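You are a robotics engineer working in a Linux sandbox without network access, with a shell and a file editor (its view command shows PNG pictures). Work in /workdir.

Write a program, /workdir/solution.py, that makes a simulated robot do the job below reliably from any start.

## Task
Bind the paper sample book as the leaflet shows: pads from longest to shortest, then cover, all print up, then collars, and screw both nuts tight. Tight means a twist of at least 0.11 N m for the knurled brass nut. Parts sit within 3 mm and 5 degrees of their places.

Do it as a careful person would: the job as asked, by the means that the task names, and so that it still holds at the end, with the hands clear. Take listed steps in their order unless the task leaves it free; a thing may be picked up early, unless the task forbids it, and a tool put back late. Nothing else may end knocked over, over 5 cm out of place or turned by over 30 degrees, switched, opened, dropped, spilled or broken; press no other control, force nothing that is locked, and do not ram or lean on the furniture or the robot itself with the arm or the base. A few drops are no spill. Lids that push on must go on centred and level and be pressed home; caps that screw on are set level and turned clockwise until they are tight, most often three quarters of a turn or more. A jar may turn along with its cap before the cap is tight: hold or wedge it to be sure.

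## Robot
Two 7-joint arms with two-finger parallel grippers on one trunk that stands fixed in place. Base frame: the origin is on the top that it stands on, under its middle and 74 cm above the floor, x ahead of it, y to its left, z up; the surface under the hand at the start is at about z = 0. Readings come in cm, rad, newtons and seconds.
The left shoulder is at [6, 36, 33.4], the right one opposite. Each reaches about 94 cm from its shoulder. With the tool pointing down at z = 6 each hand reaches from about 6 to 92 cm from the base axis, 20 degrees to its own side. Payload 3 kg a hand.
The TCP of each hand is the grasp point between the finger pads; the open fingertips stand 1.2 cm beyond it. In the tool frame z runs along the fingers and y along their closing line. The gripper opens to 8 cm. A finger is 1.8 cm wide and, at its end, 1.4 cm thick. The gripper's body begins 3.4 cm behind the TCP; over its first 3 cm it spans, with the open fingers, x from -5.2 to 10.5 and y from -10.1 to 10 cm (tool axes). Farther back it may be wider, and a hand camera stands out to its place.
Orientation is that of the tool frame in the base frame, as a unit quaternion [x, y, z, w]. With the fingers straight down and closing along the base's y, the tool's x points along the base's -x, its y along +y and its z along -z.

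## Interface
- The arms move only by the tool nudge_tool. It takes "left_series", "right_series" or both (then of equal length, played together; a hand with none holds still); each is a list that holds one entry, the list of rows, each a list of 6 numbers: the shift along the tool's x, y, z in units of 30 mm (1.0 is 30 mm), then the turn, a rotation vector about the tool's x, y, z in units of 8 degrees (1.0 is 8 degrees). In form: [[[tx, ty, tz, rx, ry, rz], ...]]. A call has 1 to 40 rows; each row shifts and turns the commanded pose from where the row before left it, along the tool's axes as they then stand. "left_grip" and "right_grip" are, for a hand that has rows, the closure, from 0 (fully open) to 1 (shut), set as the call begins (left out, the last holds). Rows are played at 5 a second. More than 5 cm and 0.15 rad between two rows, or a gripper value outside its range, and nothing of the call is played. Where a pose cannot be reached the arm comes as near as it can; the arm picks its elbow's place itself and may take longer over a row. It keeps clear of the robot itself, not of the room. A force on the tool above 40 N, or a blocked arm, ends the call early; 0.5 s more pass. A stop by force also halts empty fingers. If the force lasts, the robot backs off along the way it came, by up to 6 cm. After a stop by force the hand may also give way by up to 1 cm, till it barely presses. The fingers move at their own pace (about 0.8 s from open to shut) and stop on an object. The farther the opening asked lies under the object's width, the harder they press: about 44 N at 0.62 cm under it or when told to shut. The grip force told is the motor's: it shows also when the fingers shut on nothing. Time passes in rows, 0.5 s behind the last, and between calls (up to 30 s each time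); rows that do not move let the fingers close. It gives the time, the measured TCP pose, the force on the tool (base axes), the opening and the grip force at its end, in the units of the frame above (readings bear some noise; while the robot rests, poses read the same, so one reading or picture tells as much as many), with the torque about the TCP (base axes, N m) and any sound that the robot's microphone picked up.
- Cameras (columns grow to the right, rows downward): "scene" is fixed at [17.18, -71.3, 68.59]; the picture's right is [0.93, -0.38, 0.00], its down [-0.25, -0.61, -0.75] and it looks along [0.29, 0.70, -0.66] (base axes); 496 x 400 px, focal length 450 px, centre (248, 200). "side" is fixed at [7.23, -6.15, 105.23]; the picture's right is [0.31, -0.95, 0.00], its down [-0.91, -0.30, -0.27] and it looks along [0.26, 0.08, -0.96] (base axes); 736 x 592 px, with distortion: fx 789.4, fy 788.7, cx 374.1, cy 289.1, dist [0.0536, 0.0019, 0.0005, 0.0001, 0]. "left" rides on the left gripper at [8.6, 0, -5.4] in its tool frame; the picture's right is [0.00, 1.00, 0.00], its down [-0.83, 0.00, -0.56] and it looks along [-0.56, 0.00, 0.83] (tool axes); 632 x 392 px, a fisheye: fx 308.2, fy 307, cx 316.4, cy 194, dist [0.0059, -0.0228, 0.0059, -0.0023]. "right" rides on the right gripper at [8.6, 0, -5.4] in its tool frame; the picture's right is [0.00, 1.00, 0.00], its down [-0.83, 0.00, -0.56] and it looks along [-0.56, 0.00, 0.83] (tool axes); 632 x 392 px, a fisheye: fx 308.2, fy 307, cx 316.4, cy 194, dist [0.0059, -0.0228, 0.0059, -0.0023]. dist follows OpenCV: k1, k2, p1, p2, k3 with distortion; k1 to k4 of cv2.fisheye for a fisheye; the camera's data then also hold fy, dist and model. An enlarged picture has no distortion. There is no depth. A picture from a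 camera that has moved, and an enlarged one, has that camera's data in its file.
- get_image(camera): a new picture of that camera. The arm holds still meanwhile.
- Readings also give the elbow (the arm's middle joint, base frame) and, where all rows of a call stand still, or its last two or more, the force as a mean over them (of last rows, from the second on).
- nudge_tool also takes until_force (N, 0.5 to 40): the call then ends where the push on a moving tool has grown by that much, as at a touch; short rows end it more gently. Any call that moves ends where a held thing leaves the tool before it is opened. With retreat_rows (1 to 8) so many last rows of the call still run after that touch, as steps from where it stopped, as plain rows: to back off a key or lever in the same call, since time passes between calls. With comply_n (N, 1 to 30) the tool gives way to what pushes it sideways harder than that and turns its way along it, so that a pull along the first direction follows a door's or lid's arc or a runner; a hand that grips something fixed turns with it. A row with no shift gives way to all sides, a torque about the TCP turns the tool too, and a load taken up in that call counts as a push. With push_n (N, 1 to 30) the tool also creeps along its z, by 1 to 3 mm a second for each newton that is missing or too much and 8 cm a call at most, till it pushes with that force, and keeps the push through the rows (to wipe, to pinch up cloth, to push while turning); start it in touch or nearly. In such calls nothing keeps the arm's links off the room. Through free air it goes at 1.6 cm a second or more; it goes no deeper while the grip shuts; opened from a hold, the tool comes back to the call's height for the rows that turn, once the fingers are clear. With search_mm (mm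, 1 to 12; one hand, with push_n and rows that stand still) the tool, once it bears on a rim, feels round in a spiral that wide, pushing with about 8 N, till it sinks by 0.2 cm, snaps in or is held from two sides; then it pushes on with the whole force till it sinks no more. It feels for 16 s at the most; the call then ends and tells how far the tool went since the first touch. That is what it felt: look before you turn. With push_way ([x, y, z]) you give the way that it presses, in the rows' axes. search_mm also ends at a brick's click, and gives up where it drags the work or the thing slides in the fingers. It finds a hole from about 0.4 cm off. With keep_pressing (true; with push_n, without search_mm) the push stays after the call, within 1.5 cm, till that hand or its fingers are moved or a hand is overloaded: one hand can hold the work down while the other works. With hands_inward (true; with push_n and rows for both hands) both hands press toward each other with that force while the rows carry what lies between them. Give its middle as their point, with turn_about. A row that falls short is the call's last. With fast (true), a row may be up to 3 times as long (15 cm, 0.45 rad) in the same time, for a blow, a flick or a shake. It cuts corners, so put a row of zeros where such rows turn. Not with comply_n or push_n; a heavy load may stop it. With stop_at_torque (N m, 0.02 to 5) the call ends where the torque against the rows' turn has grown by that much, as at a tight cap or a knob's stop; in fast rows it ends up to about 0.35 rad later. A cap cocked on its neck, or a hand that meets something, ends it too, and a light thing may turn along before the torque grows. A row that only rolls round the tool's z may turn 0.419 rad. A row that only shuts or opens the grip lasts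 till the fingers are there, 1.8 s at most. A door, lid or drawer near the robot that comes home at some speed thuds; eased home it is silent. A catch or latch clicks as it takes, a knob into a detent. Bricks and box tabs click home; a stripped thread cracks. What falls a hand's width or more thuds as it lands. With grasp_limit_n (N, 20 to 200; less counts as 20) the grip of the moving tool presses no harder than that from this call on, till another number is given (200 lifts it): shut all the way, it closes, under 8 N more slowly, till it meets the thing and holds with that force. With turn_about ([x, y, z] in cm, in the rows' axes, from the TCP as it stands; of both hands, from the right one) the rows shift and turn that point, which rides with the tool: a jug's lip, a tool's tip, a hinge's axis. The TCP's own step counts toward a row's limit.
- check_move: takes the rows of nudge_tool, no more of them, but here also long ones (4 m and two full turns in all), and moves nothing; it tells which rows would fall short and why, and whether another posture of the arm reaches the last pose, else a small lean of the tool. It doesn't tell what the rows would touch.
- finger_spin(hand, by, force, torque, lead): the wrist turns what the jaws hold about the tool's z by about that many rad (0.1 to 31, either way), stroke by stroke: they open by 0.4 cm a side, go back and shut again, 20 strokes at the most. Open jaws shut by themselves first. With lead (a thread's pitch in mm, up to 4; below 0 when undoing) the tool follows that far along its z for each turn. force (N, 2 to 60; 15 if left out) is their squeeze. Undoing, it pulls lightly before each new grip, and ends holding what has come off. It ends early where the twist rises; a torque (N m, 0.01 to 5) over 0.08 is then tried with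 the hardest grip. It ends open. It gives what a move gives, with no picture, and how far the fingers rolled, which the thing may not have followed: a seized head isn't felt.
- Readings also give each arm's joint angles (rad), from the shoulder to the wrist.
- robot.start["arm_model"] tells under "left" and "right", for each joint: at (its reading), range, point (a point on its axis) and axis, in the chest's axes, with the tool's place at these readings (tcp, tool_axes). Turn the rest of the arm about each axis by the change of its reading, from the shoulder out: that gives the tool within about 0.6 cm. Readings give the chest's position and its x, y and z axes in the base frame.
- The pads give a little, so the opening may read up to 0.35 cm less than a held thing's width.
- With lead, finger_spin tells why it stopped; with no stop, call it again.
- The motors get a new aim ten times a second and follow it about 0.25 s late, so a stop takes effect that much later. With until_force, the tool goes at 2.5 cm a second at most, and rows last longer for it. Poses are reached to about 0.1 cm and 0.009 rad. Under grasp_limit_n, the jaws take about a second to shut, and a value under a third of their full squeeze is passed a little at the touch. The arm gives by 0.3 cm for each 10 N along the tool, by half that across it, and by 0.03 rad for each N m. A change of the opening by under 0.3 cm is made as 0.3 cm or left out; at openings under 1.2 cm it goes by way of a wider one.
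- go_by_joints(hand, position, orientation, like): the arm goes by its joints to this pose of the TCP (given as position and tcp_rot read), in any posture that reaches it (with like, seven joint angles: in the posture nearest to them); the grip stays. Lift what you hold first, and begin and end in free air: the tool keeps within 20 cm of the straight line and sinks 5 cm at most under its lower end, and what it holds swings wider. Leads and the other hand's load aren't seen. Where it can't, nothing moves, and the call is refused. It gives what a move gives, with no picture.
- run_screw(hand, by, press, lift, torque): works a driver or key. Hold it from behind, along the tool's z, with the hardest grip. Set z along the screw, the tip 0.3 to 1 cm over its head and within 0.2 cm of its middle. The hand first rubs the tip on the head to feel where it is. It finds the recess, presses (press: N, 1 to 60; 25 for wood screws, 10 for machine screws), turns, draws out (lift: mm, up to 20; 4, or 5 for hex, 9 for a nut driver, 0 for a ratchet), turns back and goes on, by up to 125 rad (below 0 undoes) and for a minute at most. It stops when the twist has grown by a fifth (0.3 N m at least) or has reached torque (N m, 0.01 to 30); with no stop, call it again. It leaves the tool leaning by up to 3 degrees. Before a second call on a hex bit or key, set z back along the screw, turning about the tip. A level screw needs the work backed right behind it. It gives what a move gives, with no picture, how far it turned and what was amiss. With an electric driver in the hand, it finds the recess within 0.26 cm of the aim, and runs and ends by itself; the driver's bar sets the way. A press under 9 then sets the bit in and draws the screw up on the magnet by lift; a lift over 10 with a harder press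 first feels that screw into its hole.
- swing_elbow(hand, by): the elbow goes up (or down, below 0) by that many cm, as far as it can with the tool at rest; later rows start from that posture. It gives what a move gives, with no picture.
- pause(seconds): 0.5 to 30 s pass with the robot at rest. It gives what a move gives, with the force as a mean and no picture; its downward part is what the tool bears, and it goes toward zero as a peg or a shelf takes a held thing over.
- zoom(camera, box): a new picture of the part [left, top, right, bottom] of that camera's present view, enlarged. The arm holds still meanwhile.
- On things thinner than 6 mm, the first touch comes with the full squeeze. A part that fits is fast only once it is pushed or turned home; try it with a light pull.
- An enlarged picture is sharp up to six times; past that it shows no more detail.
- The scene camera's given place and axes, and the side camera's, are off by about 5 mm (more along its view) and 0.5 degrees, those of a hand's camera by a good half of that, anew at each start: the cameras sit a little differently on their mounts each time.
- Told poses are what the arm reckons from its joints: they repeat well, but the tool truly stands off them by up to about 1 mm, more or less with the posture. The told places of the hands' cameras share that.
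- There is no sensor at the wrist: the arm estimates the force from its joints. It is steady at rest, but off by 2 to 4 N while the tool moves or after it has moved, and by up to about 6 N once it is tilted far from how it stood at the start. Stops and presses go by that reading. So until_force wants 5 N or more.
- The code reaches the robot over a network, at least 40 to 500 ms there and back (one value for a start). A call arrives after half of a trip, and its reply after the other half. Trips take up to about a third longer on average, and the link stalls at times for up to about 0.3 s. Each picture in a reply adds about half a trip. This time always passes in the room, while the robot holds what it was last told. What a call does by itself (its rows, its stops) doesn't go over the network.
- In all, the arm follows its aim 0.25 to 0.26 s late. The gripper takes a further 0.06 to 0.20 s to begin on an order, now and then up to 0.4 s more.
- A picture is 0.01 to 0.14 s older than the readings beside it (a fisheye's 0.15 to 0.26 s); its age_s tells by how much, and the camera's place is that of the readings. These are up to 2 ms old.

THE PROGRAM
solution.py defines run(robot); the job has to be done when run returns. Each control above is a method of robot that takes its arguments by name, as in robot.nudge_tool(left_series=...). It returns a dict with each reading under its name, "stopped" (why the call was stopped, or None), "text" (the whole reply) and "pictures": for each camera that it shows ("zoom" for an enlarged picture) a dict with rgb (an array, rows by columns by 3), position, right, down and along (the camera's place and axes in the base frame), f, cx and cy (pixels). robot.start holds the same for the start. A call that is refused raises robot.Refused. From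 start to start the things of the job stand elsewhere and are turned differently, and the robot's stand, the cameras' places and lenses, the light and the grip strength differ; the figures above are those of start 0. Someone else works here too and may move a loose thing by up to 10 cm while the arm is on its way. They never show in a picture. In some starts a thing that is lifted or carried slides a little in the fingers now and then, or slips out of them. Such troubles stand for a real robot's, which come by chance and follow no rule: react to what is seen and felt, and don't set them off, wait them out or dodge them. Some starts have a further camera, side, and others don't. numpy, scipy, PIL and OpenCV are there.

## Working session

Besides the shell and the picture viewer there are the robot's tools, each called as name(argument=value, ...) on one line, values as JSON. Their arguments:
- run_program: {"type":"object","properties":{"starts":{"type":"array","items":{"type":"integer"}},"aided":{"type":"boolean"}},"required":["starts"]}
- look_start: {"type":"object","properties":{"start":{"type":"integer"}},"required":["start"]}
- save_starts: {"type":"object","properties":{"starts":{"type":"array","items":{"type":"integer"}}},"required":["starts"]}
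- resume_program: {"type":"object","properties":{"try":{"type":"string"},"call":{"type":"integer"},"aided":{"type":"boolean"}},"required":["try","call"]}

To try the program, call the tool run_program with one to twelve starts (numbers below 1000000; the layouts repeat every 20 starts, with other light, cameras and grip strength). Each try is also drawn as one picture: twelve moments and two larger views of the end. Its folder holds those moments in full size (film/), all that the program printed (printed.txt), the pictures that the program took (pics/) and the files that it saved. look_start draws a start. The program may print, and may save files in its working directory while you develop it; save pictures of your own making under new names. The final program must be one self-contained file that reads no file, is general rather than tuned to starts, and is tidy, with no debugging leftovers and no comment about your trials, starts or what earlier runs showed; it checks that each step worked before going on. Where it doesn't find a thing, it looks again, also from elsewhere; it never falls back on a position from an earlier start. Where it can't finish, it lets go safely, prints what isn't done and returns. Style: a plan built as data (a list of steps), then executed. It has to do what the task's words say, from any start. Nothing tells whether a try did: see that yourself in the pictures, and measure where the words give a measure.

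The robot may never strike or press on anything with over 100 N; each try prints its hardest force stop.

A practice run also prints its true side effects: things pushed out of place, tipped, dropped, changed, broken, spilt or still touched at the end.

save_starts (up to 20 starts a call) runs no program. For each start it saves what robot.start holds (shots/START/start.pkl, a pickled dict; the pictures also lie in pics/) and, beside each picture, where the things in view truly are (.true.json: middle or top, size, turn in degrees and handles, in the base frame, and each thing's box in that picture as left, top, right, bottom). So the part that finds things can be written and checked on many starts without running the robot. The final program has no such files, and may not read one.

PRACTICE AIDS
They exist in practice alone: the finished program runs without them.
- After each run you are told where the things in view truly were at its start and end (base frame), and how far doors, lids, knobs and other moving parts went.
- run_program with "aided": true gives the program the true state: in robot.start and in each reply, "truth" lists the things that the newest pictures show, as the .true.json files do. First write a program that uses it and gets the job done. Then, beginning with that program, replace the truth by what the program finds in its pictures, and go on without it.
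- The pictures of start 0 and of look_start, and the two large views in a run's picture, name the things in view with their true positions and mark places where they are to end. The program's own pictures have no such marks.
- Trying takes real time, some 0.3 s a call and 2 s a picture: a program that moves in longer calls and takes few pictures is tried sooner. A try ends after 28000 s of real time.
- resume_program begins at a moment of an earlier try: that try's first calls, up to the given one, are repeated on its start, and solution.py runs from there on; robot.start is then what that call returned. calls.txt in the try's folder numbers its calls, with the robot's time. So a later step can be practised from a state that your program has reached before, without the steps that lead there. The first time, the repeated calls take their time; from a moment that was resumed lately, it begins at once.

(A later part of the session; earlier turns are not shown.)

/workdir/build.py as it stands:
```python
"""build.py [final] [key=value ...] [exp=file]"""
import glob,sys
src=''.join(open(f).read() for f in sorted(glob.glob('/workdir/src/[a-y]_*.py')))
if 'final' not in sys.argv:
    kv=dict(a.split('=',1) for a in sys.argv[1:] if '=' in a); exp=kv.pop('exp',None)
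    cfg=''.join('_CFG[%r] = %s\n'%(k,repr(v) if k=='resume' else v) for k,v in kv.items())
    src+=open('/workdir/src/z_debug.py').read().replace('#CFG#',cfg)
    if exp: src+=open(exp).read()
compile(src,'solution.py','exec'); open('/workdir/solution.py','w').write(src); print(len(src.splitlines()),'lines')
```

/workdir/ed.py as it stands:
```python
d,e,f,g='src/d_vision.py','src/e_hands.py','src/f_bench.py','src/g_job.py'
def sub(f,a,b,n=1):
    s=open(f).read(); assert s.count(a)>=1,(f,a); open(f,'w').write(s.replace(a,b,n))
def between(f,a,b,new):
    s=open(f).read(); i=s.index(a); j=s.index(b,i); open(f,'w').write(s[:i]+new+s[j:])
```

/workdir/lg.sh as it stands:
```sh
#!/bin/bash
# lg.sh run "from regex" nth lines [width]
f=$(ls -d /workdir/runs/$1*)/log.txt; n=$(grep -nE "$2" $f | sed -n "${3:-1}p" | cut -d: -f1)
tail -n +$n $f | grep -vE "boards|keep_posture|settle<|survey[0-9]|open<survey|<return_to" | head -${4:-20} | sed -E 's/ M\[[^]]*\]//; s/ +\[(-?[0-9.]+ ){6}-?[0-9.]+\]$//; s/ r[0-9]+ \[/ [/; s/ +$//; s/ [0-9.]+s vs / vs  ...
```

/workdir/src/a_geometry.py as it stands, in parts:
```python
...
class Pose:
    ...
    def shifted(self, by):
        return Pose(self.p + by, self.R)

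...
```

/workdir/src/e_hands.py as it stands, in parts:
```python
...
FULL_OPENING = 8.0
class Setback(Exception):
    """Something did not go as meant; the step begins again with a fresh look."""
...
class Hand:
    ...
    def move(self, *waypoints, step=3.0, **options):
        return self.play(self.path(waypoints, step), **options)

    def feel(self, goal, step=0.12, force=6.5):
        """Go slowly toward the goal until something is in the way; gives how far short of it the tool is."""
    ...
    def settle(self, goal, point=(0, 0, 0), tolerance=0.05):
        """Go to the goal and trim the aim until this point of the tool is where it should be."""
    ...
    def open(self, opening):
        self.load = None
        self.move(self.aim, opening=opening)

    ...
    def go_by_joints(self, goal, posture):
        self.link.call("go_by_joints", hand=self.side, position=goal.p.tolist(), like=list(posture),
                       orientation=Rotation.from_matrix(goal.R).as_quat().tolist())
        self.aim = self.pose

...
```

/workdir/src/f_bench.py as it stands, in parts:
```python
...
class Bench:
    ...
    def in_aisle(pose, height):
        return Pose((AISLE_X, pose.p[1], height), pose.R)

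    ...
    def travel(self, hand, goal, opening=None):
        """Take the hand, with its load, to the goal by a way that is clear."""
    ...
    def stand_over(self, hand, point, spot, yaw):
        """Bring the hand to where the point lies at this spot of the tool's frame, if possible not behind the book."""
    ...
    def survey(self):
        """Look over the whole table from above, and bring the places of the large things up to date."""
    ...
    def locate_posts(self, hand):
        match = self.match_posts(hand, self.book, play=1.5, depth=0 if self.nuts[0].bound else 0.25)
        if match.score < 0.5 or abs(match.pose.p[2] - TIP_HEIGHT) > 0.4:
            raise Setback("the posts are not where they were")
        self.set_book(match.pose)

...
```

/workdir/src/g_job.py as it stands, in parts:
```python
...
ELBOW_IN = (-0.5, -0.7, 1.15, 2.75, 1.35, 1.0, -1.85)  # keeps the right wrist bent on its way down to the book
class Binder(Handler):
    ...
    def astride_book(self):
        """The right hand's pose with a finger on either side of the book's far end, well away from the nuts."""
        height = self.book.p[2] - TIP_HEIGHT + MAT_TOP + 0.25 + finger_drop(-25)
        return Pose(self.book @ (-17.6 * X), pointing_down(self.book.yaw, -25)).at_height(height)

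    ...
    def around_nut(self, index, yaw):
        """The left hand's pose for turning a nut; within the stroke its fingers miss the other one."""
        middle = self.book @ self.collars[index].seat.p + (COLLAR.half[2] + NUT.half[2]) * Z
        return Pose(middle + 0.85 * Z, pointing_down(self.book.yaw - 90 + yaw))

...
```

```bash
cd /workdir; for d in runs/051_*; do echo $d; grep -E "JOINTS|SETBACK|REFUSED|chk-no (reaches<travel|reaches<stand)|r go_by|r travel<steady" $d/log.txt | sed -E 's/ F\[[^]]*\] M\[[^]]*\]//' | cut -c1-170; done
```

```text
runs/051_start200
  #50 r go_by_joints<steady_book<action t94.8 r144 [36.03 -10.71 22.02] y91 p-25 o8.00/0    [-0.41 -0.67 1.05 2.77 1.28 0.98 -1.89]
  #52 r travel<steady_book<action t97.1 r146 [29.66 -6.70 7.12] y91 p-25 o8.00/0    [-0.87 -0.50 1.90 2.74 1.90 0.68 -2.23]
  JOINTS [-1.03 -0.70 2.10 2.69 2.08 0.82 -2.32] [-0 -12 55] [11 30 65]
  #74 r go_by_joints<keep_posture<return_to t131.5 r170 [45.02 -48.02 45.02] y0 p-0 o8.00/0    [-0.03 -0.49 -0.22 2.25 -0.10 1.37 -0.21]
  #86 r go_by_joints<steady_book<action t150.0 r184 [35.99 -10.73 21.97] y90 p-25 o8.00/0    [-0.41 -0.67 1.04 2.77 1.29 0.98 -1.89]
  #88 r travel<steady_book<action t152.2 r186 [29.65 -6.78 7.06] y91 p-25 o8.00/0    [-0.87 -0.50 1.90 2.74 1.89 0.68 -2.23]
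  JOINTS [-1.02 -0.70 2.10 2.68 2.08 0.81 -2.31] [-0 -12 55] [11 30 65]
  #110 r go_by_joints<keep_posture<return_to t187.2 r211 [45.00 -48.00 45.01] y-0 p-0 o8.00/0    [-0.03 -0.49 -0.22 2.25 -0.10 1.38 -0.20]
runs/051_start205
  #51 r go_by_joints<steady_book<action t105.2 r147 [35.98 -17.17 22.01] y93 p-25 o8.00/0    [-0.43 -0.70 0.89 2.84 1.18 1.06 -2.04]
  #53 r travel<steady_book<action t108.0 r149 [30.30 -13.20 7.08] y94 p-25 o8.00/0    [-1.01 -0.29 1.86 2.83 1.79 0.59 -2.45]
  JOINTS [-1.21 -0.58 2.11 2.77 2.00 0.81 -2.55] [5 -14 57] [14 29 64]
  #75 r go_by_joints<keep_posture<return_to t147.0 r175 [44.98 -48.00 44.99] y-0 p0 o8.00/0    [-0.08 -0.49 -0.17 2.25 -0.08 1.38 -0.22]
  #87 r go_by_joints<steady_book<action t168.3 r191 [36.01 -17.13 22.03] y94 p-25 o8.00/0    [-0.43 -0.70 0.89 2.84 1.18 1.06 -2.05]
  #89 r travel<steady_book<action t171.0 r192 [30.37 -13.19 7.03] y94 p-25 o8.00/0    [-1.02 -0.29 1.87 2.83 1.79 0.58 -2.46]
  JOINTS [-1.23 -0.57 2.12 2.77 2.01 0.79 -2.56] [6 -14 58] [14 29 64]
  chk-no reaches<travel<return_to short: row 1, 2 (row 1: joint 3, 4 at its end (1 is at the shoulder); short by 21.5 cm a
  chk-no reaches<travel<return_to short: row 2, 3 (row 2: joint 3, 4 at its end (1 is at the shoulder); short by 22.0 cm a
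  chk-no reaches<travel<return_to short: row 2 (row 2: joint 3, 4 at its end (1 is at the shoulder); short by 22.7 cm and 
  #114 r go_by_joints<keep_posture<return_to t216.1 r225 [45.03 -48.00 45.05] y0 p-0 o8.00/0    [-0.09 -0.49 -0.17 2.25 -0.08 1.38 -0.22]
runs/051_start206
  #70 r go_by_joints<steady_book<action t133.6 r197 [35.98 -5.81 22.01] y90 p-25 o8.00/0    [-0.44 -0.64 1.17 2.68 1.32 0.94 -1.79]
  #72 r travel<steady_book<action t135.9 r199 [29.50 -1.84 7.03] y90 p-25 o8.00/0    [-0.83 -0.62 1.95 2.65 1.92 0.72 -2.08]
  JOINTS [-0.97 -0.77 2.12 2.59 2.08 0.80 -2.16] [-2 -11 53] [8 29 65]
  #94 r go_by_joints<keep_posture<return_to t172.5 r225 [44.98 -48.01 44.96] y-0 p-0 o8.00/0    [0.18 -0.53 -0.38 2.25 -0.19 1.39 -0.12]
  #106 r go_by_joints<steady_book<action t192.2 r241 [35.97 -5.79 22.04] y90 p-25 o8.00/0    [-0.43 -0.64 1.17 2.68 1.33 0.93 -1.80]
  #108 r travel<steady_book<action t194.5 r243 [29.44 -1.88 7.03] y90 p-25 o8.00/0    [-0.84 -0.61 1.95 2.65 1.91 0.72 -2.09]
  JOINTS [-0.96 -0.78 2.11 2.59 2.08 0.81 -2.17] [-2 -11 53] [7 29 65]
  #130 r go_by_joints<keep_posture<return_to t230.9 r263 [45.02 -47.97 44.96] y-0 p-0 o8.00/0    [0.18 -0.53 -0.38 2.25 -0.19 1.39 -0.12]
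runs/051_start46
  #61 r go_by_joints<steady_book<action t112.5 r164 [36.02 -5.83 21.98] y90 p-25 o8.00/0    [-0.43 -0.64 1.17 2.68 1.32 0.93 -1.80]
  #63 r travel<steady_book<action t114.7 r166 [29.54 -1.81 7.11] y90 p-25 o8.00/0    [-0.84 -0.61 1.95 2.64 1.91 0.72 -2.10]
  JOINTS [-0.97 -0.77 2.11 2.59 2.07 0.81 -2.17] [-2 -11 53] [7 29 65]
  #85 r go_by_joints<keep_posture<return_to t148.6 r190 [44.98 -48.02 44.95] y-0 p0 o8.00/0    [0.03 -0.50 -0.26 2.25 -0.13 1.38 -0.17]
  #97 r go_by_joints<steady_book<action t166.8 r205 [36.02 -5.74 22.02] y90 p-25 o8.00/0    [-0.43 -0.64 1.17 2.68 1.32 0.93 -1.80]
  #99 r travel<steady_book<action t169.0 r206 [29.57 -1.83 6.99] y90 p-25 o8.00/0    [-0.85 -0.61 1.96 2.64 1.91 0.72 -2.10]
  JOINTS [-0.97 -0.77 2.12 2.59 2.07 0.81 -2.18] [-2 -11 53] [8 29 65]
  #121 r go_by_joints<keep_posture<return_to t202.9 r232 [45.01 -47.99 45.01] y0 p-0 o8.00/0    [0.02 -0.50 -0.26 2.25 -0.13 1.38 -0.18]
```

View /workdir/runs/051_start205/film.png

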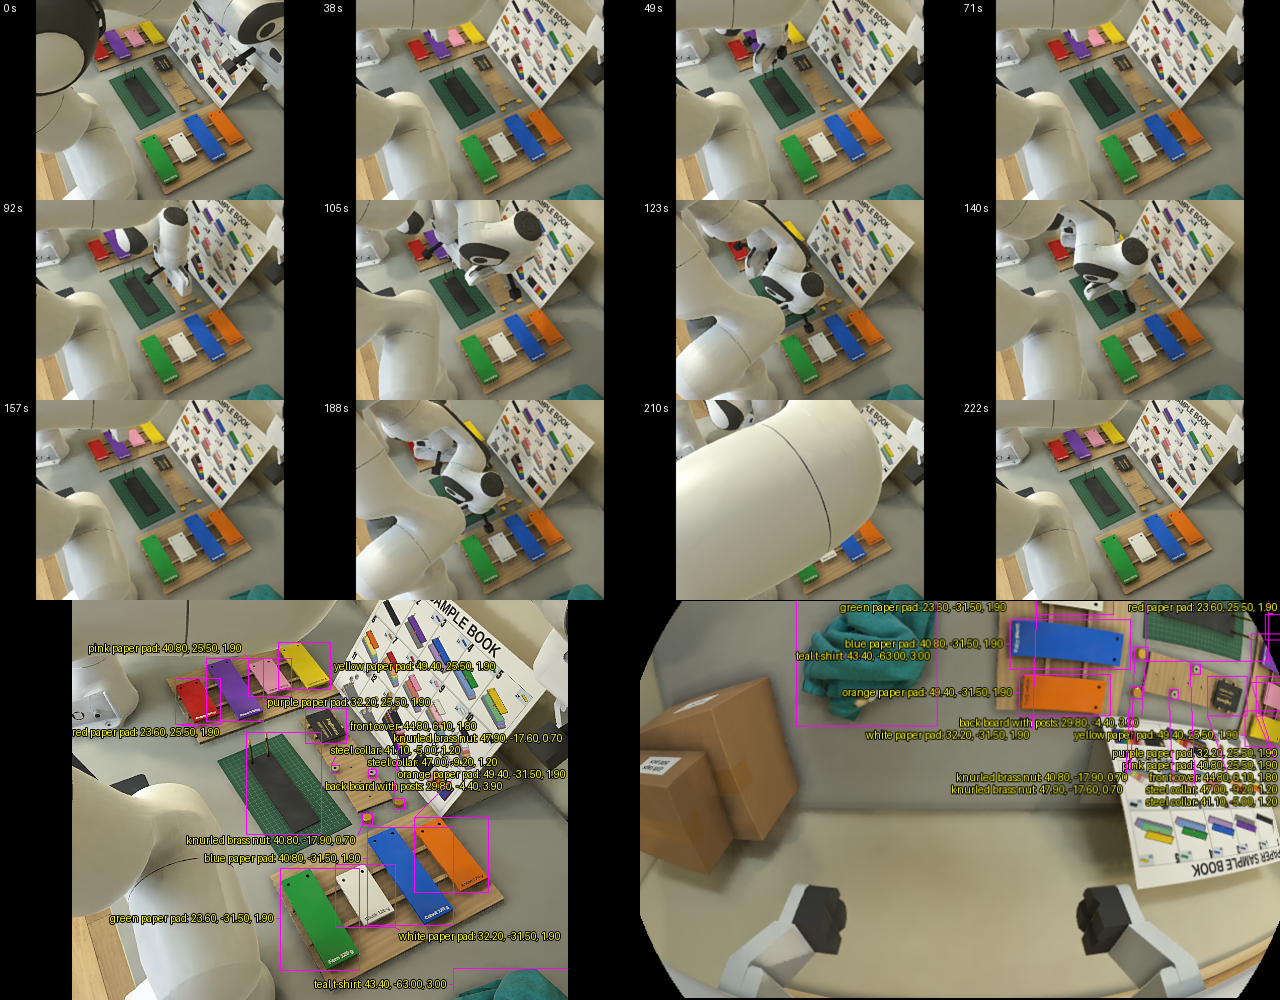

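```bash
cd /workdir; for d in runs/051_start205 runs/051_start200; do echo $d; grep -E " r (rise|travel<return|go_by_joints<keep)" $d/log.txt | sed -E 's/ F\[[^]]*\] M\[[^]]*\]//' | cut -c1-170; done; grep -hE " r (rise|travel<return)" runs/047*/log.txt | sed -E 's/ F\[[^]]*\] M\[[^]]*\]//' | cut -c1-170 | grep -v "^  #[0-9] "
```

```text
runs/051_start205
  #4 r travel<return_to<park t4.9 r2 [44.96 -48.04 45.02] y0 p0 o8.00/0    [-0.09 -0.49 -0.17 2.25 -0.08 1.38 -0.22]
  #72 r rise<clear_hands<withdraw t139.6 r170 [30.38 -13.18 14.06] y94 p-25 o8.00/0    
  #74 r travel<return_to<park t143.9 r173 [45.20 -48.07 45.00] y0 p0 o8.00/0    [-1.24 -0.67 0.71 2.22 0.42 1.47 -0.69]
  #75 r go_by_joints<keep_posture<return_to t147.0 r175 [44.98 -48.00 44.99] y-0 p0 o8.00/0    [-0.08 -0.49 -0.17 2.25 -0.08 1.38 -0.22]
  #108 r rise<clear_hands<withdraw t202.6 r215 [30.33 -13.20 13.94] y94 p-25 o8.00/0    
  #113 r travel<return_to<park t209.6 r220 [45.02 -48.02 44.95] y0 p-0 o8.00/0    [-2.39 0.75 2.37 2.22 -0.50 1.51 0.16]
  #114 r go_by_joints<keep_posture<return_to t216.1 r225 [45.03 -48.00 45.05] y0 p-0 o8.00/0    [-0.09 -0.49 -0.17 2.25 -0.08 1.38 -0.22]
runs/051_start200
  #3 r travel<return_to<park t4.1 r2 [44.94 -48.05 44.99] y0 p0 o8.00/0    [-0.02 -0.50 -0.22 2.25 -0.11 1.38 -0.20]
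  #71 r rise<clear_hands<withdraw t124.7 r165 [29.55 -6.77 14.00] y91 p-25 o8.00/0    
  #73 r travel<return_to<park t128.7 r168 [45.15 -48.10 44.87] y-0 p0 o8.00/0    [-1.16 -0.63 0.66 2.23 0.37 1.45 -0.65]
  #74 r go_by_joints<keep_posture<return_to t131.5 r170 [45.02 -48.02 45.02] y0 p-0 o8.00/0    [-0.03 -0.49 -0.22 2.25 -0.10 1.37 -0.21]
  #107 r rise<clear_hands<withdraw t180.2 r206 [29.67 -6.71 13.99] y91 p-25 o8.00/0    
  #109 r travel<return_to<park t184.3 r209 [45.07 -47.85 45.20] y-0 p-0 o8.00/0    [-1.16 -0.65 0.66 2.23 0.38 1.46 -0.65]
  #110 r go_by_joints<keep_posture<return_to t187.2 r211 [45.00 -48.00 45.01] y-0 p-0 o8.00/0    [-0.03 -0.49 -0.22 2.25 -0.10 1.38 -0.20]
  #193 r travel<return_to<park t260.4 r313 [44.93 -47.78 45.14] y-0 p-0 o6.93/0    [0.57 -0.65 -0.66 2.23 -0.39 1.46 0.07]
  #889 r rise<clear_hands<withdraw t1207.9 r2468 [29.28 -11.71 14.03] y89 p-25 o7.98/0    
  #891 r travel<return_to<park t1211.7 r2470 [44.92 -48.03 45.04] y-0 p0 o7.98/0    [-1.15 -0.64 0.65 2.23 0.37 1.46 -0.65]
  #798 r rise<clear_hands<withdraw t1187.0 r2410 [29.17 -1.58 14.08] y88 p-25 o7.98/0    
  #800 r travel<return_to<park t1191.2 r2412 [44.91 -47.99 45.00] y-0 p0 o7.98/0    [-0.33 -0.48 0.02 2.25 0.01 1.38 -0.31]
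  #197 r travel<return_to<park t297.8 r333 [45.17 -47.85 45.02] y0 p0 o6.94/0    [0.55 -0.63 -0.65 2.23 -0.37 1.45 0.04]
  #912 r rise<clear_hands<withdraw t1385.6 r2696 [29.08 -11.51 13.94] y89 p-25 o7.98/0    
  #914 r travel<return_to<park t1389.8 r2699 [44.98 -48.12 45.02] y-0 p0 o7.98/0    [-1.19 -0.66 0.68 2.23 0.39 1.46 -0.67]
  #825 r rise<clear_hands<withdraw t1307.2 r2749 [29.12 -6.63 13.95] y88 p-25 o7.98/0    
  #827 r travel<return_to<park t1311.4 r2751 [44.87 -48.06 45.02] y0 p0 o7.98/0    [-0.80 -0.53 0.40 2.25 0.20 1.40 -0.49]
  #190 r travel<return_to<park t271.0 r322 [44.93 -47.90 45.12] y-0 p0 o7.00/0    [0.68 -0.70 -0.73 2.22 -0.45 1.49 0.13]
  #244 r travel<return_to<park t321.8 r367 [44.92 -48.05 45.10] y0 p0 o6.94/0    [-0.11 -0.49 -0.15 2.25 -0.07 1.38 -0.23]
  #922 r rise<clear_hands<withdraw t1280.6 r2662 [29.20 -11.78 14.05] y90 p-25 o7.98/0    
  #924 r travel<return_to<park t1284.5 r2664 [44.93 -48.03 45.01] y0 p0 o7.98/0    [-1.17 -0.65 0.66 2.23 0.38 1.46 -0.66]
  #181 r travel<return_to<park t250.5 r303 [45.05 -47.94 45.09] y0 p-0 o6.96/0    [0.58 -0.65 -0.67 2.23 -0.39 1.46 0.07]
  #872 r rise<clear_hands<withdraw t1201.8 r2543 [30.26 -13.00 13.94] y93 p-25 o7.97/0    
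  #874 r travel<return_to<park t1205.7 r2545 [44.99 -48.07 45.05] y-0 p0 o7.97/0    [-1.05 -0.60 0.58 2.24 0.32 1.43 -0.59]
```

```bash
cd /workdir; python3 - <<'E'
from ed import *
between(g,'''    def steady_book(self):''','''    def around_nut(''','''    def way_to_book(self):
        """Where the right hand's way down to the book begins, and its way back ends."""
        return self.in_aisle(self.astride_book(), 22).shifted(-4 * Y)

    def book_is_steadied(self):
        return self.book is not None and np.linalg.norm(self.right.aim.p - self.astride_book().p) < 1.5

    def steady_book(self):
        """Set the right hand astride the book, so that it cannot turn along with a nut."""
        hand = self.right
        if self.book_is_steadied():
            return
        self.survey()
        self.stand_over(self.left, self.book.p, (2, 0, 4), self.book.yaw - 90)
        hand.go_by_joints(self.way_to_book(), ELBOW_IN)
        self.travel(hand, self.astride_book().shifted(5 * Z), opening=FULL_OPENING)
        self.locate_posts(self.left)
        hand.settle(self.astride_book().shifted(2.5 * Z), tolerance=0.15)
        if hand.feel(hand.aim.shifted(-2.5 * Z)) > 0.3:
            raise Setback("the right hand landed on the book")

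    def clear_hands(self):
        if self.book_is_steadied():
            self.right.open(FULL_OPENING)
            self.right.move(self.right.aim.shifted(5 * Z), step=0.8)
            self.travel(self.right, self.way_to_book())
        super().clear_hands()

''')
E
python3 build.py probe=True pics=False limit=9000
```

```text
2109 lines
```

run_program(starts=[211,205,206,208,64,66], aided=true)

```text
start 211: the program ran to its end; ended at 2017 s after 1396 calls; force stops 0; side effects: none; picture: runs/052_start211/film.png
truly, at the start (base frame, cm): back board with posts middle [29.5, -3.0, 3.9], turned -90.0 degrees; purple paper pad middle [32.2, 25.5, 1.9], turned -90.0 degrees; blue paper pad middle [40.8, -31.5, 1.9], turned -90.0 degrees; green paper pad middle [23.6, -31.5, 1.9], turned -90.0 degrees; yellow paper pad middle [49.4, 25.5, 1.9], turned -90.0 degrees; orange paper pad middle [49.4, -31.5, 1.9], turned -90.0 degrees; red paper pad middle [23.6, 25.5, 1.9], turned -90.0 degrees; pink paper pad middle [40.8, 25.5, 1.9], turned -90.0 degrees; white paper pad middle [32.2, -31.5, 1.9], turned -90.0 degrees; front cover middle [44.0, 5.5, 1.8], turned -90.0 degrees; steel collar middle [49.9, -16.9, 0.4], turned 30.0 degrees; steel collar middle [45.4, -8.5, 1.2], turned -55.0 degrees; knurled brass nut middle [49.6, 6.4, 0.7], turned -151.0 degrees; knurled brass nut middle [39.3, -6.1, 0.7], turned -85.0 degrees; sample book leaflet middle [62.6, -3.0, 13.3], turned -90.0 degrees; left pad board middle [36.5, 25.5, 0.8], turned -90.0 degrees
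truly, at the end (base frame, cm): back board with posts middle [29.6, -2.7, 3.9], turned -92.0 degrees; purple paper pad middle [29.6, -2.5, 1.0], turned -92.0 degrees; blue paper pad middle [29.6, -1.8, 1.6], turned -92.0 degrees; green paper pad middle [29.7, -1.1, 2.2], turned -92.0 degrees; yellow paper pad middle [29.7, -0.5, 2.8], turned -92.0 degrees; orange paper pad middle [29.8, 0.3, 3.4], turned -92.0 degrees; red paper pad middle [29.8, 0.9, 3.9], turned -92.0 degrees; pink paper pad middle [29.8, 1.6, 4.5], turned -92.0 degrees; white paper pad middle [29.7, 2.4, 5.1], turned -93.0 degrees; front cover middle [29.8, 3.1, 5.6], turned -93.0 degrees; steel collar middle [31.7, 6.0, 6.1], turned -20.0 degrees; steel collar middle [28.2, 6.1, 6.1], turned -108.0 degrees; knurled brass nut middle [28.2, 6.1, 7.2], turned 57.0 degrees; knurled brass nut middle [31.8, 6.0, 7.2], turned 117.0 degrees; teal t-shirt middle [43.4, -63.0, 3.0], its own corners (two of the hem, then the upper outer ends) [[35.6, -60.9, 0.2], [42.2, -65.9, 0.5], [42.1, -71.6, 0.1], [37.8, -54.1, 0.1]], the middle of its top edge [53.2, -65.5, 0.9], 18% lying open
The first nut stood a twist of 0.19 N m.
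tighten the second nut: the nut does not come tight
The second nut stood a twist of 0.18 N m.
The book is bound and both nuts are tight.

start 205: the program ran to its end; ended at 1636 s after 982 calls; force stops 0; side effects: none; picture: runs/052_start205/film.png
truly, at the start (base frame, cm): back board with posts middle [29.8, -4.4, 3.9], turned -87.0 degrees; purple paper pad middle [32.2, 25.5, 1.9], turned -90.0 degrees; blue paper pad middle [40.8, -31.5, 1.9], turned -90.0 degrees; green paper pad middle [23.6, -31.5, 1.9], turned -90.0 degrees; yellow paper pad middle [49.4, 25.5, 1.9], turned -90.0 degrees; orange paper pad middle [49.4, -31.5, 1.9], turned -90.0 degrees; red paper pad middle [23.6, 25.5, 1.9], turned -90.0 degrees; pink paper pad middle [40.8, 25.5, 1.9], turned -90.0 degrees; white paper pad middle [32.2, -31.5, 1.9], turned -90.0 degrees; front cover middle [44.8, 6.1, 1.8], turned -93.0 degrees; steel collar middle [47.0, -9.2, 1.2], turned -62.0 degrees; steel collar middle [41.1, -5.0, 1.2], turned -103.0 degrees; knurled brass nut middle [40.8, -17.9, 0.7], turned 9.0 degrees; knurled brass nut middle [47.9, -17.6, 0.7], turned 100.0 degrees; sample book leaflet middle [62.6, -3.0, 13.3], turned -90.0 degrees; right pad board middle [36.5, -31.5, 0.8], turned -90.0 degrees
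truly, at the end (base frame, cm): back board with posts middle [29.8, -4.3, 3.9], turned -87.0 degrees; purple paper pad middle [29.7, -4.1, 1.0], turned -87.0 degrees; blue paper pad middle [29.7, -3.4, 1.6], turned -87.0 degrees; green paper pad middle [29.7, -2.8, 2.2], turned -87.0 degrees; yellow paper pad middle [29.7, -2.0, 2.8], turned -87.0 degrees; orange paper pad middle [29.6, -1.3, 3.3], turned -87.0 degrees; red paper pad middle [29.6, -0.6, 3.9], turned -87.0 degrees; pink paper pad middle [29.6, 0.0, 4.5], turned -87.0 degrees; white paper pad middle [29.6, 0.7, 5.1], turned -87.0 degrees; front cover middle [29.5, 1.4, 5.6], turned -87.0 degrees; steel collar middle [31.1, 4.5, 6.1], turned -107.0 degrees; steel collar middle [27.5, 4.3, 6.1], turned -145.0 degrees; knurled brass nut middle [31.2, 4.6, 7.2], turned -120.0 degrees; knurled brass nut middle [27.6, 4.4, 7.2], turned -50.0 degrees; teal t-shirt middle [43.4, -63.0, 3.0], its own corners (two of the hem, then the upper outer ends) [[35.6, -60.9, 0.2], [42.2, -65.9, 0.5], [42.1, -71.6, 0.1], [37.8, -54.1, 0.1]], the middle of its top edge [53.2, -65.5, 0.9], 18% lying open
The first nut stood a twist of 0.19 N m.
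The second nut stood a twist of 0.28 N m.
The book is bound and both nuts are tight.

start 206: the program ran to its end; ended at 1503 s after 991 calls; force stops 0; side effects: none; picture: runs/052_start206/film.png
truly, at the start (base frame, cm): back board with posts middle [29.5, 7.0, 3.9], turned -90.0 degrees; purple paper pad middle [31.4, 34.1, 1.9], turned -89.0 degrees; blue paper pad middle [41.1, -22.7, 1.9], turned -89.0 degrees; green paper pad middle [23.9, -23.0, 1.9], turned -89.0 degrees; yellow paper pad middle [48.6, 34.5, 1.9], turned -89.0 degrees; orange paper pad middle [49.7, -22.5, 1.9], turned -89.0 degrees; red paper pad middle [22.8, 34.0, 1.9], turned -89.0 degrees; pink paper pad middle [40.0, 34.3, 1.9], turned -89.0 degrees; white paper pad middle [32.5, -22.8, 1.9], turned -89.0 degrees; front cover middle [44.0, 15.5, 1.8], turned -90.0 degrees; steel collar middle [39.2, -7.9, 0.4], turned 150.0 degrees; steel collar middle [49.5, 13.6, 0.4], turned -99.0 degrees; knurled brass nut middle [49.5, 19.5, 0.7], turned 167.0 degrees; knurled brass nut middle [38.9, 2.9, 0.7], turned 19.0 degrees; left pad board middle [35.7, 34.2, 0.8], turned -89.0 degrees; sample book leaflet middle [62.4, 6.2, 13.3], turned -89.0 degrees
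truly, at the end (base frame, cm): back board with posts middle [29.5, 6.9, 3.9], turned -91.0 degrees; purple paper pad middle [29.5, 7.1, 1.0], turned -91.0 degrees; blue paper pad middle [29.5, 7.8, 1.6], turned -91.0 degrees; green paper pad middle [29.5, 8.5, 2.2], turned -91.0 degrees; yellow paper pad middle [29.5, 9.2, 2.8], turned -91.0 degrees; orange paper pad middle [29.6, 9.9, 3.3], turned -91.0 degrees; red paper pad middle [29.6, 10.6, 3.9], turned -91.0 degrees; pink paper pad middle [29.6, 11.3, 4.5], turned -91.0 degrees; white paper pad middle [29.5, 12.0, 5.1], turned -92.0 degrees; front cover middle [29.6, 12.7, 5.6], turned -91.0 degrees; steel collar middle [27.8, 15.7, 6.1], turned 88.0 degrees; steel collar middle [31.4, 15.6, 6.1], turned -144.0 degrees; knurled brass nut middle [27.8, 15.8, 7.2], turned 15.0 degrees; knurled brass nut middle [31.4, 15.7, 7.2], turned 174.0 degrees; teal t-shirt middle [43.4, -53.0, 3.0], its own corners (two of the hem, then the upper outer ends) [[35.6, -50.9, 0.2], [42.2, -55.9, 0.5], [42.1, -61.6, 0.1], [37.8, -44.1, 0.1]], the middle of its top edge [53.2, -55.5, 0.9], 18% lying open
The first nut stood a twist of 0.38 N m.
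The second nut stood a twist of 0.34 N m.
The book is bound and both nuts are tight.

start 208: the program ran to its end; ended at 1402 s after 984 calls; force stops 0; side effects: none; picture: runs/052_start208/film.png
truly, at the start (base frame, cm): back board with posts middle [29.5, 2.0, 3.9], turned -90.0 degrees; purple paper pad middle [32.2, 30.5, 1.9], turned -90.0 degrees; blue paper pad middle [40.8, -26.5, 1.9], turned -90.0 degrees; green paper pad middle [23.6, -26.5, 1.9], turned -90.0 degrees; yellow paper pad middle [49.4, 30.5, 1.9], turned -90.0 degrees; orange paper pad middle [49.4, -26.5, 1.9], turned -90.0 degrees; red paper pad middle [23.6, 30.5, 1.9], turned -90.0 degrees; pink paper pad middle [40.8, 30.5, 1.9], turned -90.0 degrees; white paper pad middle [32.2, -26.5, 1.9], turned -90.0 degrees; front cover middle [44.0, 10.5, 1.8], turned -90.0 degrees; steel collar middle [47.1, -10.8, 1.2], turned -109.0 degrees; steel collar middle [49.6, 7.9, 0.4], turned -107.0 degrees; knurled brass nut middle [39.2, 0.2, 0.7], turned 68.0 degrees; knurled brass nut middle [38.9, -11.8, 0.7], turned -88.0 degrees; sample book leaflet middle [62.6, 2.0, 13.3], turned -90.0 degrees; left pad board middle [36.5, 30.5, 0.8], turned -90.0 degrees
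truly, at the end (base frame, cm): back board with posts middle [29.6, 2.0, 3.9], turned -89.0 degrees; purple paper pad middle [29.6, 2.2, 1.0], turned -89.0 degrees; blue paper pad middle [29.6, 2.9, 1.6], turned -89.0 degrees; green paper pad middle [29.5, 3.6, 2.2], turned -89.0 degrees; yellow paper pad middle [29.5, 4.3, 2.8], turned -89.0 degrees; orange paper pad middle [29.5, 5.0, 3.4], turned -88.0 degrees; red paper pad middle [29.5, 5.7, 3.9], turned -88.0 degrees; pink paper pad middle [29.5, 6.5, 4.5], turned -88.0 degrees; white paper pad middle [29.5, 7.1, 5.1], turned -88.0 degrees; front cover middle [29.4, 7.8, 5.6], turned -88.0 degrees; steel collar middle [31.1, 10.9, 6.1], turned -151.0 degrees; steel collar middle [27.6, 10.8, 6.1], turned -153.0 degrees; knurled brass nut middle [27.6, 10.8, 7.2], turned -113.0 degrees; knurled brass nut middle [31.2, 10.9, 7.2], turned 106.0 degrees; teal t-shirt middle [43.4, -58.0, 3.0], its own corners (two of the hem, then the upper outer ends) [[35.6, -55.9, 0.2], [42.2, -60.9, 0.5], [42.1, -66.6, 0.1], [37.8, -49.1, 0.1]], the middle of its top edge [53.2, -60.5, 0.9], 18% lying open
The first nut stood a twist of 0.23 N m.
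The second nut stood a twist of 0.20 N m.
The book is bound and both nuts are tight.

start 64: the program ran to its end; ended at 1447 s after 1056 calls; force stops 0; side effects: none; picture: runs/052_start64/film.png
truly, at the start (base frame, cm): back board with posts middle [29.5, -3.0, 3.9], turned -90.0 degrees; purple paper pad middle [32.2, 25.5, 1.9], turned -90.0 degrees; blue paper pad middle [40.8, -31.5, 1.9], turned -90.0 degrees; green paper pad middle [23.6, -31.5, 1.9], turned -90.0 degrees; yellow paper pad middle [49.4, 25.5, 1.9], turned -90.0 degrees; orange paper pad middle [49.4, -31.5, 1.9], turned -90.0 degrees; red paper pad middle [23.6, 25.5, 1.9], turned -90.0 degrees; pink paper pad middle [40.8, 25.5, 1.9], turned -90.0 degrees; white paper pad middle [32.2, -31.5, 1.9], turned -90.0 degrees; front cover middle [44.0, 5.5, 1.8], turned -90.0 degrees; steel collar middle [39.2, -7.0, 0.4], turned 12.0 degrees; steel collar middle [41.9, 12.3, 0.4], turned -18.0 degrees; knurled brass nut middle [41.3, -11.5, 1.5], turned -43.0 degrees; knurled brass nut middle [49.3, -17.0, 0.7], turned -2.0 degrees; sample book leaflet middle [62.6, -3.0, 13.3], turned -90.0 degrees; left pad board middle [36.5, 25.5, 0.8], turned -90.0 degrees
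truly, at the end (base frame, cm): back board with posts middle [29.4, -3.0, 3.9], turned -90.0 degrees; purple paper pad middle [29.4, -2.8, 1.0], turned -90.0 degrees; blue paper pad middle [29.4, -2.1, 1.6], turned -90.0 degrees; green paper pad middle [29.4, -1.4, 2.2], turned -90.0 degrees; yellow paper pad middle [29.4, -0.7, 2.8], turned -90.0 degrees; orange paper pad middle [29.4, 0.0, 3.4], turned -90.0 degrees; red paper pad middle [29.4, 0.7, 3.9], turned -90.0 degrees; pink paper pad middle [29.4, 1.4, 4.5], turned -90.0 degrees; white paper pad middle [29.5, 2.1, 5.1], turned -89.0 degrees; front cover middle [29.4, 2.8, 5.6], turned -90.0 degrees; steel collar middle [31.2, 5.8, 6.1], turned -24.0 degrees; steel collar middle [27.6, 5.8, 6.1], turned 29.0 degrees; knurled brass nut middle [27.6, 5.8, 7.2], turned 175.0 degrees; knurled brass nut middle [31.2, 5.8, 7.2], turned -161.0 degrees; teal t-shirt middle [43.3, -63.0, 3.0], its own corners (two of the hem, then the upper outer ends) [[35.6, -60.9, 0.2], [42.2, -65.9, 0.5], [42.1, -71.6, 0.1], [37.8, -54.1, 0.1]], the middle of its top edge [53.2, -65.5, 0.9], 18% lying open
The first nut stood a twist of 0.23 N m.
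The second nut stood a twist of 0.22 N m.
The book is bound and both nuts are tight.

start 66: the program ran to its end; ended at 1338 s after 590 calls; force stops 0; side effects: none; picture: runs/052_start66/film.png
truly, at the start (base frame, cm): back board with posts middle [29.5, 7.0, 3.9], turned -90.0 degrees; purple paper pad middle [31.4, 34.1, 1.9], turned -89.0 degrees; blue paper pad middle [41.1, -22.7, 1.9], turned -89.0 degrees; green paper pad middle [23.9, -23.0, 1.9], turned -89.0 degrees; yellow paper pad middle [48.6, 34.5, 1.9], turned -89.0 degrees; orange paper pad middle [49.7, -22.5, 1.9], turned -89.0 degrees; red paper pad middle [22.8, 34.0, 1.9], turned -89.0 degrees; pink paper pad middle [40.0, 34.3, 1.9], turned -89.0 degrees; white paper pad middle [32.5, -22.8, 1.9], turned -89.0 degrees; front cover middle [44.0, 15.5, 1.8], turned -90.0 degrees; steel collar middle [39.2, -7.9, 0.4], turned 150.0 degrees; steel collar middle [49.5, 13.6, 0.4], turned -99.0 degrees; knurled brass nut middle [49.5, 19.5, 0.7], turned 167.0 degrees; knurled brass nut middle [38.9, 2.9, 0.7], turned 19.0 degrees; sample book leaflet middle [62.4, 6.2, 13.3], turned -89.0 degrees; cover board middle [44.0, 7.0, 0.8], turned -90.0 degrees
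truly, at the end (base frame, cm): back board with posts middle [29.5, 6.8, 3.9], turned -91.0 degrees; purple paper pad middle [29.6, 7.0, 1.0], turned -91.0 degrees; blue paper pad middle [29.5, 7.7, 1.6], turned -91.0 degrees; green paper pad middle [29.6, 8.4, 2.2], turned -91.0 degrees; yellow paper pad middle [29.5, 9.1, 2.8], turned -91.0 degrees; orange paper pad middle [29.6, 9.8, 3.4], turned -91.0 degrees; red paper pad middle [29.5, 10.5, 4.0], turned -92.0 degrees; pink paper pad middle [29.5, 11.2, 4.6], turned -92.0 degrees; white paper pad middle [29.5, 11.9, 5.2], turned -92.0 degrees; front cover middle [29.7, 12.7, 5.6], turned -91.0 degrees; steel collar middle [39.2, -7.9, 0.4], turned 150.0 degrees; steel collar middle [49.5, 13.6, 0.4], turned -99.0 degrees; knurled brass nut middle [49.5, 19.5, 0.7], turned 167.0 degrees; knurled brass nut middle [38.9, 2.9, 0.7], turned 19.0 degrees; teal t-shirt middle [43.4, -53.0, 3.0], its own corners (two of the hem, then the upper outer ends) [[35.6, -50.9, 0.2], [42.2, -55.9, 0.5], [42.1, -61.6, 0.1], [37.8, -44.1, 0.1]], the middle of its top edge [53.2, -55.5, 0.9], 18% lying open
put on the pink pad: the pink pad is no longer where it was
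put on the first collar: neither hand can get at the collar
put on the first collar: neither hand can get at the collar
put on the first collar: neither hand can get at the collar
put on the first collar: neither hand can get at the collar
put on the first collar: neither hand can get at the collar
put on the first collar: neither hand can get at the collar
put on the first collar: neither hand can get at the collar
put on the first collar: neither hand can get at the collar
Not done: put on the first collar; put on the second collar; put on the first nut; put on the second nut; run the first nut down; run the second nut down; tighten the first nut; tighten the second nut
```

```bash
cd /workdir; ./lg.sh 052_start66 "STEP 10" 1 70 210 | grep -v "chk-no" | head -50; grep -c chk-no runs/052_start66/log.txt; grep -E "swept|SETBACK" runs/052_start66/log.txt | cut -c1-220 | head
```

```text
== STEP 10 put on the first collar calls 446 clock 760 real 878
fit111 match_posts<find_book<survey s0.73 [29.94 15.85 7.48] y88.5 T0.0 0.2s
#454 l travel<stand_over<examine t772.9 [47.52 15.57 7.34] y-0 p0 o1.52/0 F[1 2 -0]
#459 l travel<stand_over<examine t776.6 [50.52 9.55 6.37] y-0 p0 o1.52/0 F[0 1 1]
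fit113 examine<find_small_part<fetch s0.69 [49.61 13.56 0.40] y0.0 T1.3 vs steel collar [0.11 -0.04 -0.00] y-99 T0
share [('collar', 0.7, '[49.6 13.6 0.4]')]
fit114 refine<examine<find_small_part s0.69 [49.61 13.57 0.40] y-100.7 T2.0 vs steel collar [0.11 -0.03 -0.00] y-99 T0
refined collar 0.68 [49.61 13.56 0.40] y-100.7 T0.0
grasp 0.3s left collar None
grasp 22.9s left collar None
grasp 22.2s right collar None
ways_out 3.7s ['[-0.0 -5.0]', '[-0.0 -7.0]', '[2.5 4.3]', '[2.5 -4.3]', '[3.0 1.7]']
ways_out 3.6s ['[-0.0 -5.0]', '[-0.0 -7.0]', '[2.5 4.3]', '[2.5 -4.3]', '[3.0 1.7]']
!! SETBACK neither hand can get at the collar
fit115 match_posts<find_book<survey s0.72 [29.93 15.83 7.48] y88.6 T0.0 0.2s
#472 l travel<stand_over<examine t851.7 [47.45 15.46 7.41] y-0 p0 o1.52/0 F[-1 -0 -1]
#477 l travel<stand_over<examine t855.6 [50.42 9.39 6.45] y-0 p0 o1.52/0 F[-1 3 -0]
fit117 examine<find_small_part<fetch s0.86 [49.63 13.55 0.35] y-0.0 T0.7 vs steel collar [0.13 -0.05 -0.05] y-99 T0
share [('collar', 0.86, '[49.6 13.5 0.3]')]
fit118 refine<examine<find_small_part s0.86 [49.63 13.55 0.35] y-0.0 T0.7 vs steel collar [0.13 -0.05 -0.05] y-99 T0
refined collar 0.86 [49.63 13.55 0.40] y-0.0 T0.0
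grasp 0.2s left collar None
grasp 21.6s left collar None
grasp 21.7s right collar None
ways_out 3.7s ['[-0.0 -5.0]', '[-0.0 -7.0]', '[3.5 -6.1]', '[2.5 4.3]', '[2.5 -4.3]']
ways_out 3.5s ['[-0.0 -5.0]', '[-0.0 -7.0]', '[3.5 -6.1]', '[2.5 4.3]', '[2.5 -4.3]']
!! SETBACK neither hand can get at the collar
fit119 match_posts<find_book<survey s0.73 [29.95 15.87 7.48] y88.5 T0.0 0.2s
#490 l travel<stand_over<examine t927.2 [47.66 15.68 7.32] y0 p-0 o1.52/0 F[-1 2 -0]
#495 l travel<stand_over<examine t931.2 [50.66 9.64 6.30] y0 p-0 o1.52/0 F[0 3 -0]
fit121 examine<find_small_part<fetch s0.89 [49.63 13.55 0.39] y-0.0 T0.6 vs steel collar [0.13 -0.05 -0.01] y-99 T0
share [('collar', 0.89, '[49.6 13.6 0.4]')]
fit122 refine<examine<find_small_part s0.89 [49.63 13.55 0.39] y-0.0 T0.6 vs steel collar [0.13 -0.05 -0.01] y-99 T0
refined collar 0.88 [49.63 13.55 0.40] y-0.0 T0.0
grasp 0.2s left collar None
grasp 21.1s left collar None
grasp 21.8s right collar None
ways_out 3.5s ['[-0.0 -5.0]', '[-0.0 -7.0]', '[3.5 -6.1]', '[2.5 4.3]', '[2.5 -4.3]']
ways_out 3.4s ['[-0.0 -5.0]', '[-0.0 -7.0]', '[3.5 -6.1]', '[2.5 4.3]', '[2.5 -4.3]']
!! SETBACK neither hand can get at the collar
fit123 match_posts<find_book<survey s0.75 [29.92 15.82 7.48] y88.6 T0.0 0.2s
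#508 l travel<stand_over<examine t1002.1 [47.26 15.53 7.33] y-0 p0 o1.52/0 F[-0 1 0]
#513 l travel<stand_over<examine t1005.7 [50.20 9.49 6.33] y-0 p0 o1.52/0 F[0 0 1]
fit125 examine<find_small_part<fetch s0.89 [49.59 13.55 0.44] y-0.0 T0.6 vs steel collar [0.09 -0.05 0.04] y-99 T0
share [('collar', 0.89, '[49.6 13.5 0.4]')]
fit126 refine<examine<find_small_part s0.89 [49.59 13.55 0.44] y-0.0 T0.6 vs steel collar [0.09 -0.05 0.04] y-99 T0
refined collar 0.89 [49.59 13.55 0.40] y-0.0 T0.0
grasp 0.2s left collar None
grasp 21.8s left collar None
grasp 23.9s right collar None
25
  swept 64s [('collar', '[49.59 13.65 0.44]', 1), ('collar', '[48.40 13.86 2.43]', 35), ('nut', '[49.55 19.53 0.82]', 1), ('nut', '[38.94 2.87 0.78]', 6)]
!! SETBACK the pink pad is no longer where it was
!! SETBACK neither hand can get at the collar
!! SETBACK neither hand can get at the collar
!! SETBACK neither hand can get at the collar
!! SETBACK neither hand can get at the collar
!! SETBACK neither hand can get at the collar
!! SETBACK neither hand can get at the collar
!! SETBACK neither hand can get at the collar
!! SETBACK neither hand can get at the collar
```

```bash
cd /workdir; for f in runs/052_start{211,205,206,208,64}/log.txt; do echo "== $f"; awk '/STEP 18/{p=1} /STEP 1[67]|SETBACK/{printf "\n%s %s %s:", $1,$2,$3} /TWIST/&&!p{printf " %s",$2} /NUTS (stroke|reach)/&&!p{s=$0; gsub(/\(.\[[^]]*\]., /,"",s); gsub(/[ ]+NUTS/,"",s); gsub(/\.0\)/,"",s); printf " %s\n",s} /PROBE/{print}' $f | sed -n '/STEP 16/,$p' | cut -c1-220; done
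```

```text
== runs/052_start211/log.txt
== STEP 16:  reach [-91, -154, -36]
 0.10 0.09 0.13 0.09 0.11 0.19 0.16  stroke [-91, 136, -36]
 -0.05 0.15 0.04 0.06 0.11 0.01 0.00  stroke [-91, 123, -36]
 -0.03 0.02 0.10 0.08 0.09 0.05 -0.05  stroke [-91, 120, -36]
 0.05 -0.03 0.14 0.13 0.10 0.07 0.01  stroke [-91, 117, -36]
 0.01 -0.03 0.05 0.11 0.13 0.04 0.02  stroke [-91, 115, -36]
 0.07 0.01 0.06 0.12 0.13 0.07 -0.02  stroke [-91, 114, -36]
 0.08 0.09 -0.03 0.06 0.10 0.09 0.05  stroke [-91, 111, -36]
 0.10 0.04 -0.02 -0.03 0.11 0.09 0.10  stroke [-91, 108, -36]
 0.05 0.05 0.00 -0.04 0.15 0.12 0.10  stroke [-91, 106, -36]

== STEP 17:  reach [-91, 106, -36]
 -0.02 0.00 0.07 0.06 0.03 -0.01 0.04  stroke [-91, 106, -125]
 0.10 0.01 -0.05 0.13 0.17 0.11 0.06  stroke [-91, 106, 166]
 0.03 -0.01 0.04 0.11 0.03 0.09 0.00  stroke [-91, 106, 149]
 0.10 0.01 0.01 -0.01 0.10 0.05 0.07  stroke [-91, 106, 142]
 0.08 0.04 0.01 -0.04 -0.01 0.11 0.09  stroke [-91, 106, 139]
 0.08 0.06 0.05 0.00 0.04 0.18 0.11  stroke [-91, 106, 136]
 0.07 0.06 0.06 0.04 -0.05 0.09 0.08  stroke [-91, 106, 134]
 0.15 0.12 0.08 -0.01 -0.04 0.12 0.09  stroke [-91, 106, 133]
 0.11 0.10 0.03 0.02 0.03 0.01 0.09  stroke [-91, 106, 131]
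 0.19 0.11 0.06 0.02 -0.02 -0.02 0.12  stroke [-91, 106, 129]

!! SETBACK the:  reach [-92, 106, 129]
 0.14 0.16 0.06 0.09 0.01 -0.04 0.08  stroke [-92, 106, 127]
 0.08 0.18 0.09 0.04 0.06 -0.01 0.12  stroke [-92, 106, 126]
 0.10 0.12 0.07 0.06 0.02 0.00 0.07  stroke [-92, 106, 125]
 0.06 0.12 0.07 0.10 0.05 0.01 0.06  stroke [-92, 106, 125]
 0.03 0.15 0.09 0.10 0.05 -0.01 -0.01  stroke [-92, 106, 124]
  PROBE 0 0.01/0 0.01/0 0.00/5 0.09/6 0.14/5 0.06/6 0.11/6 0.13/5 0.14/6 0.11/6 0.14/4 0.07/0 0.07/0 0.01/0 0.04/0 0.00/0
  PROBE 1 0.08/1 0.06/0 0.07/0 -0.01/0 0.03/0 0.17/1 0.13/3 0.11/0 0.08/0 0.05/0 -0.05/0 0.08/0 0.11/1 0.13/1 0.07/0 0.00/0
== runs/052_start205/log.txt
== STEP 16:  reach [-87, 43, 79]
 0.11 0.16 0.16 0.19 0.12 0.18 0.17  stroke [-87, 43, -8]

== STEP 17:  reach [-87, 43, -38]
 0.13 0.10 0.14 0.12 0.16 0.18 0.06  stroke [-87, -46, -38]
 0.16 0.24 0.18 0.28 0.20 0.19 0.13  stroke [-87, -103, -36]
  PROBE 0 0.05/6 0.07/0 -0.01/0 0.07/2 0.06/5 0.31/1 0.23/0 0.15/0 0.07/0 0.01/0 0.09/0 0.30/0 0.19/0 0.12/0 0.09/0 0.02/0
  PROBE 1 0.17/0 0.08/0 0.11/0 -0.05/0 0.20/0 0.28/0 0.17/0 0.10/0 0.01/0 -0.01/0 0.17/0 0.18/0 0.12/0 0.15/0 0.04/0 -0.03/0
== runs/052_start206/log.txt
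== STEP 16:  reach [-90, 149, -31]
 0.11 0.03 0.02 -0.04 0.29 0.16 0.02  stroke [-90, 59, -31]
 0.01 0.11 0.26 0.38 0.14 0.22 0.06  stroke [-90, 16, -31]

== STEP 17:  reach [-91, 16, -32]
 0.09 0.03 0.10 0.16 0.15 0.06 0.01  stroke [-91, 16, -122]
 0.14 0.04 0.00 0.14 0.31 0.17 0.34  stroke [-91, 16, 174]
  PROBE 0 0.34/1 0.25/0 0.10/0 0.01/0 0.04/0 0.31/0 0.28/0 0.25/0 0.18/0 0.09/0 0.06/0 0.26/0 0.26/0 0.23/0 0.10/0 0.09/0
  PROBE 1 0.12/0 -0.02/0 0.13/0 0.33/0 0.24/0 0.27/0 0.14/0 0.07/0 0.11/0 0.32/0 0.37/0 0.15/0 0.14/0 -0.04/0 0.16/0 0.36/0
== runs/052_start208/log.txt
== STEP 16:  reach [-89, -156, -68]
 0.00 -0.04 0.06 0.03 0.04 0.01 0.06  stroke [-89, 104, -68]
 0.10 0.00 0.15 0.07 0.10 0.13 0.07  stroke [-89, 25, -67]
 0.23 0.14 0.11 0.15 0.10 0.11 0.09  stroke [-89, -31, -67]

== STEP 17:  reach [-89, -53, -67]
 0.02 0.05 0.03 0.08 0.04 0.13 0.10  stroke [-89, -53, -157]
 0.08 0.03 -0.03 0.05 0.04 0.13 0.19  stroke [-89, -53, 133]
 0.07 -0.02 -0.04 0.06 0.18 0.15 0.08  stroke [-89, -53, 109]
 0.17 0.10 0.04 -0.02 0.08 0.20 0.14  stroke [-89, -53, 106]
  PROBE 0 0.07/6 0.14/6 0.13/6 0.10/6 0.15/6 0.07/6 0.15/5 0.19/5 0.09/1 0.07/0 0.02/0 -0.03/0 0.00/0 0.12/3 0.20/4 0.11/6
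  PROBE 1 0.03/0 -0.05/0 0.05/2 0.10/0 0.12/0 0.04/0 0.02/0 -0.06/-1 0.03/1 0.19/0 0.11/0 0.05/0 0.06/0 -0.05/0 0.08/0 0.16/0
== runs/052_start64/log.txt
== STEP 16:  reach [-90, 80, 23]
 0.02 0.01 0.04 0.00 0.07 0.07 0.00  stroke [-90, -15, 23]
 0.13 0.10 0.14 0.08 -0.02 0.01 0.15  stroke [-90, -85, 24]
 0.19 0.11 0.19 0.06 0.05 0.02 0.23  stroke [-90, -120, 24]

== STEP 17:  reach [-90, -133, 24]
 0.12 0.13 -0.03 0.12 0.14 0.03 0.19  stroke [-90, -133, -76]
 0.17 0.16 0.20 0.22 0.13 0.09 0.11  stroke [-90, -133, -141]
  PROBE 0 0.06/4 0.07/6 0.01/6 0.06/5 0.12/6 0.11/6 0.12/6 0.13/5 0.15/6 0.20/2 0.10/0 0.15/0 0.07/0 0.00/0 0.09/0 0.10/0
  PROBE 1 0.09/0 0.05/1 -0.01/-1 0.09/1 0.12/2 0.23/4 0.16/0 0.09/0 0.06/0 -0.02/0 0.05/0 0.22/0 0.16/0 -0.01/0 0.01/0 -0.03/0
```

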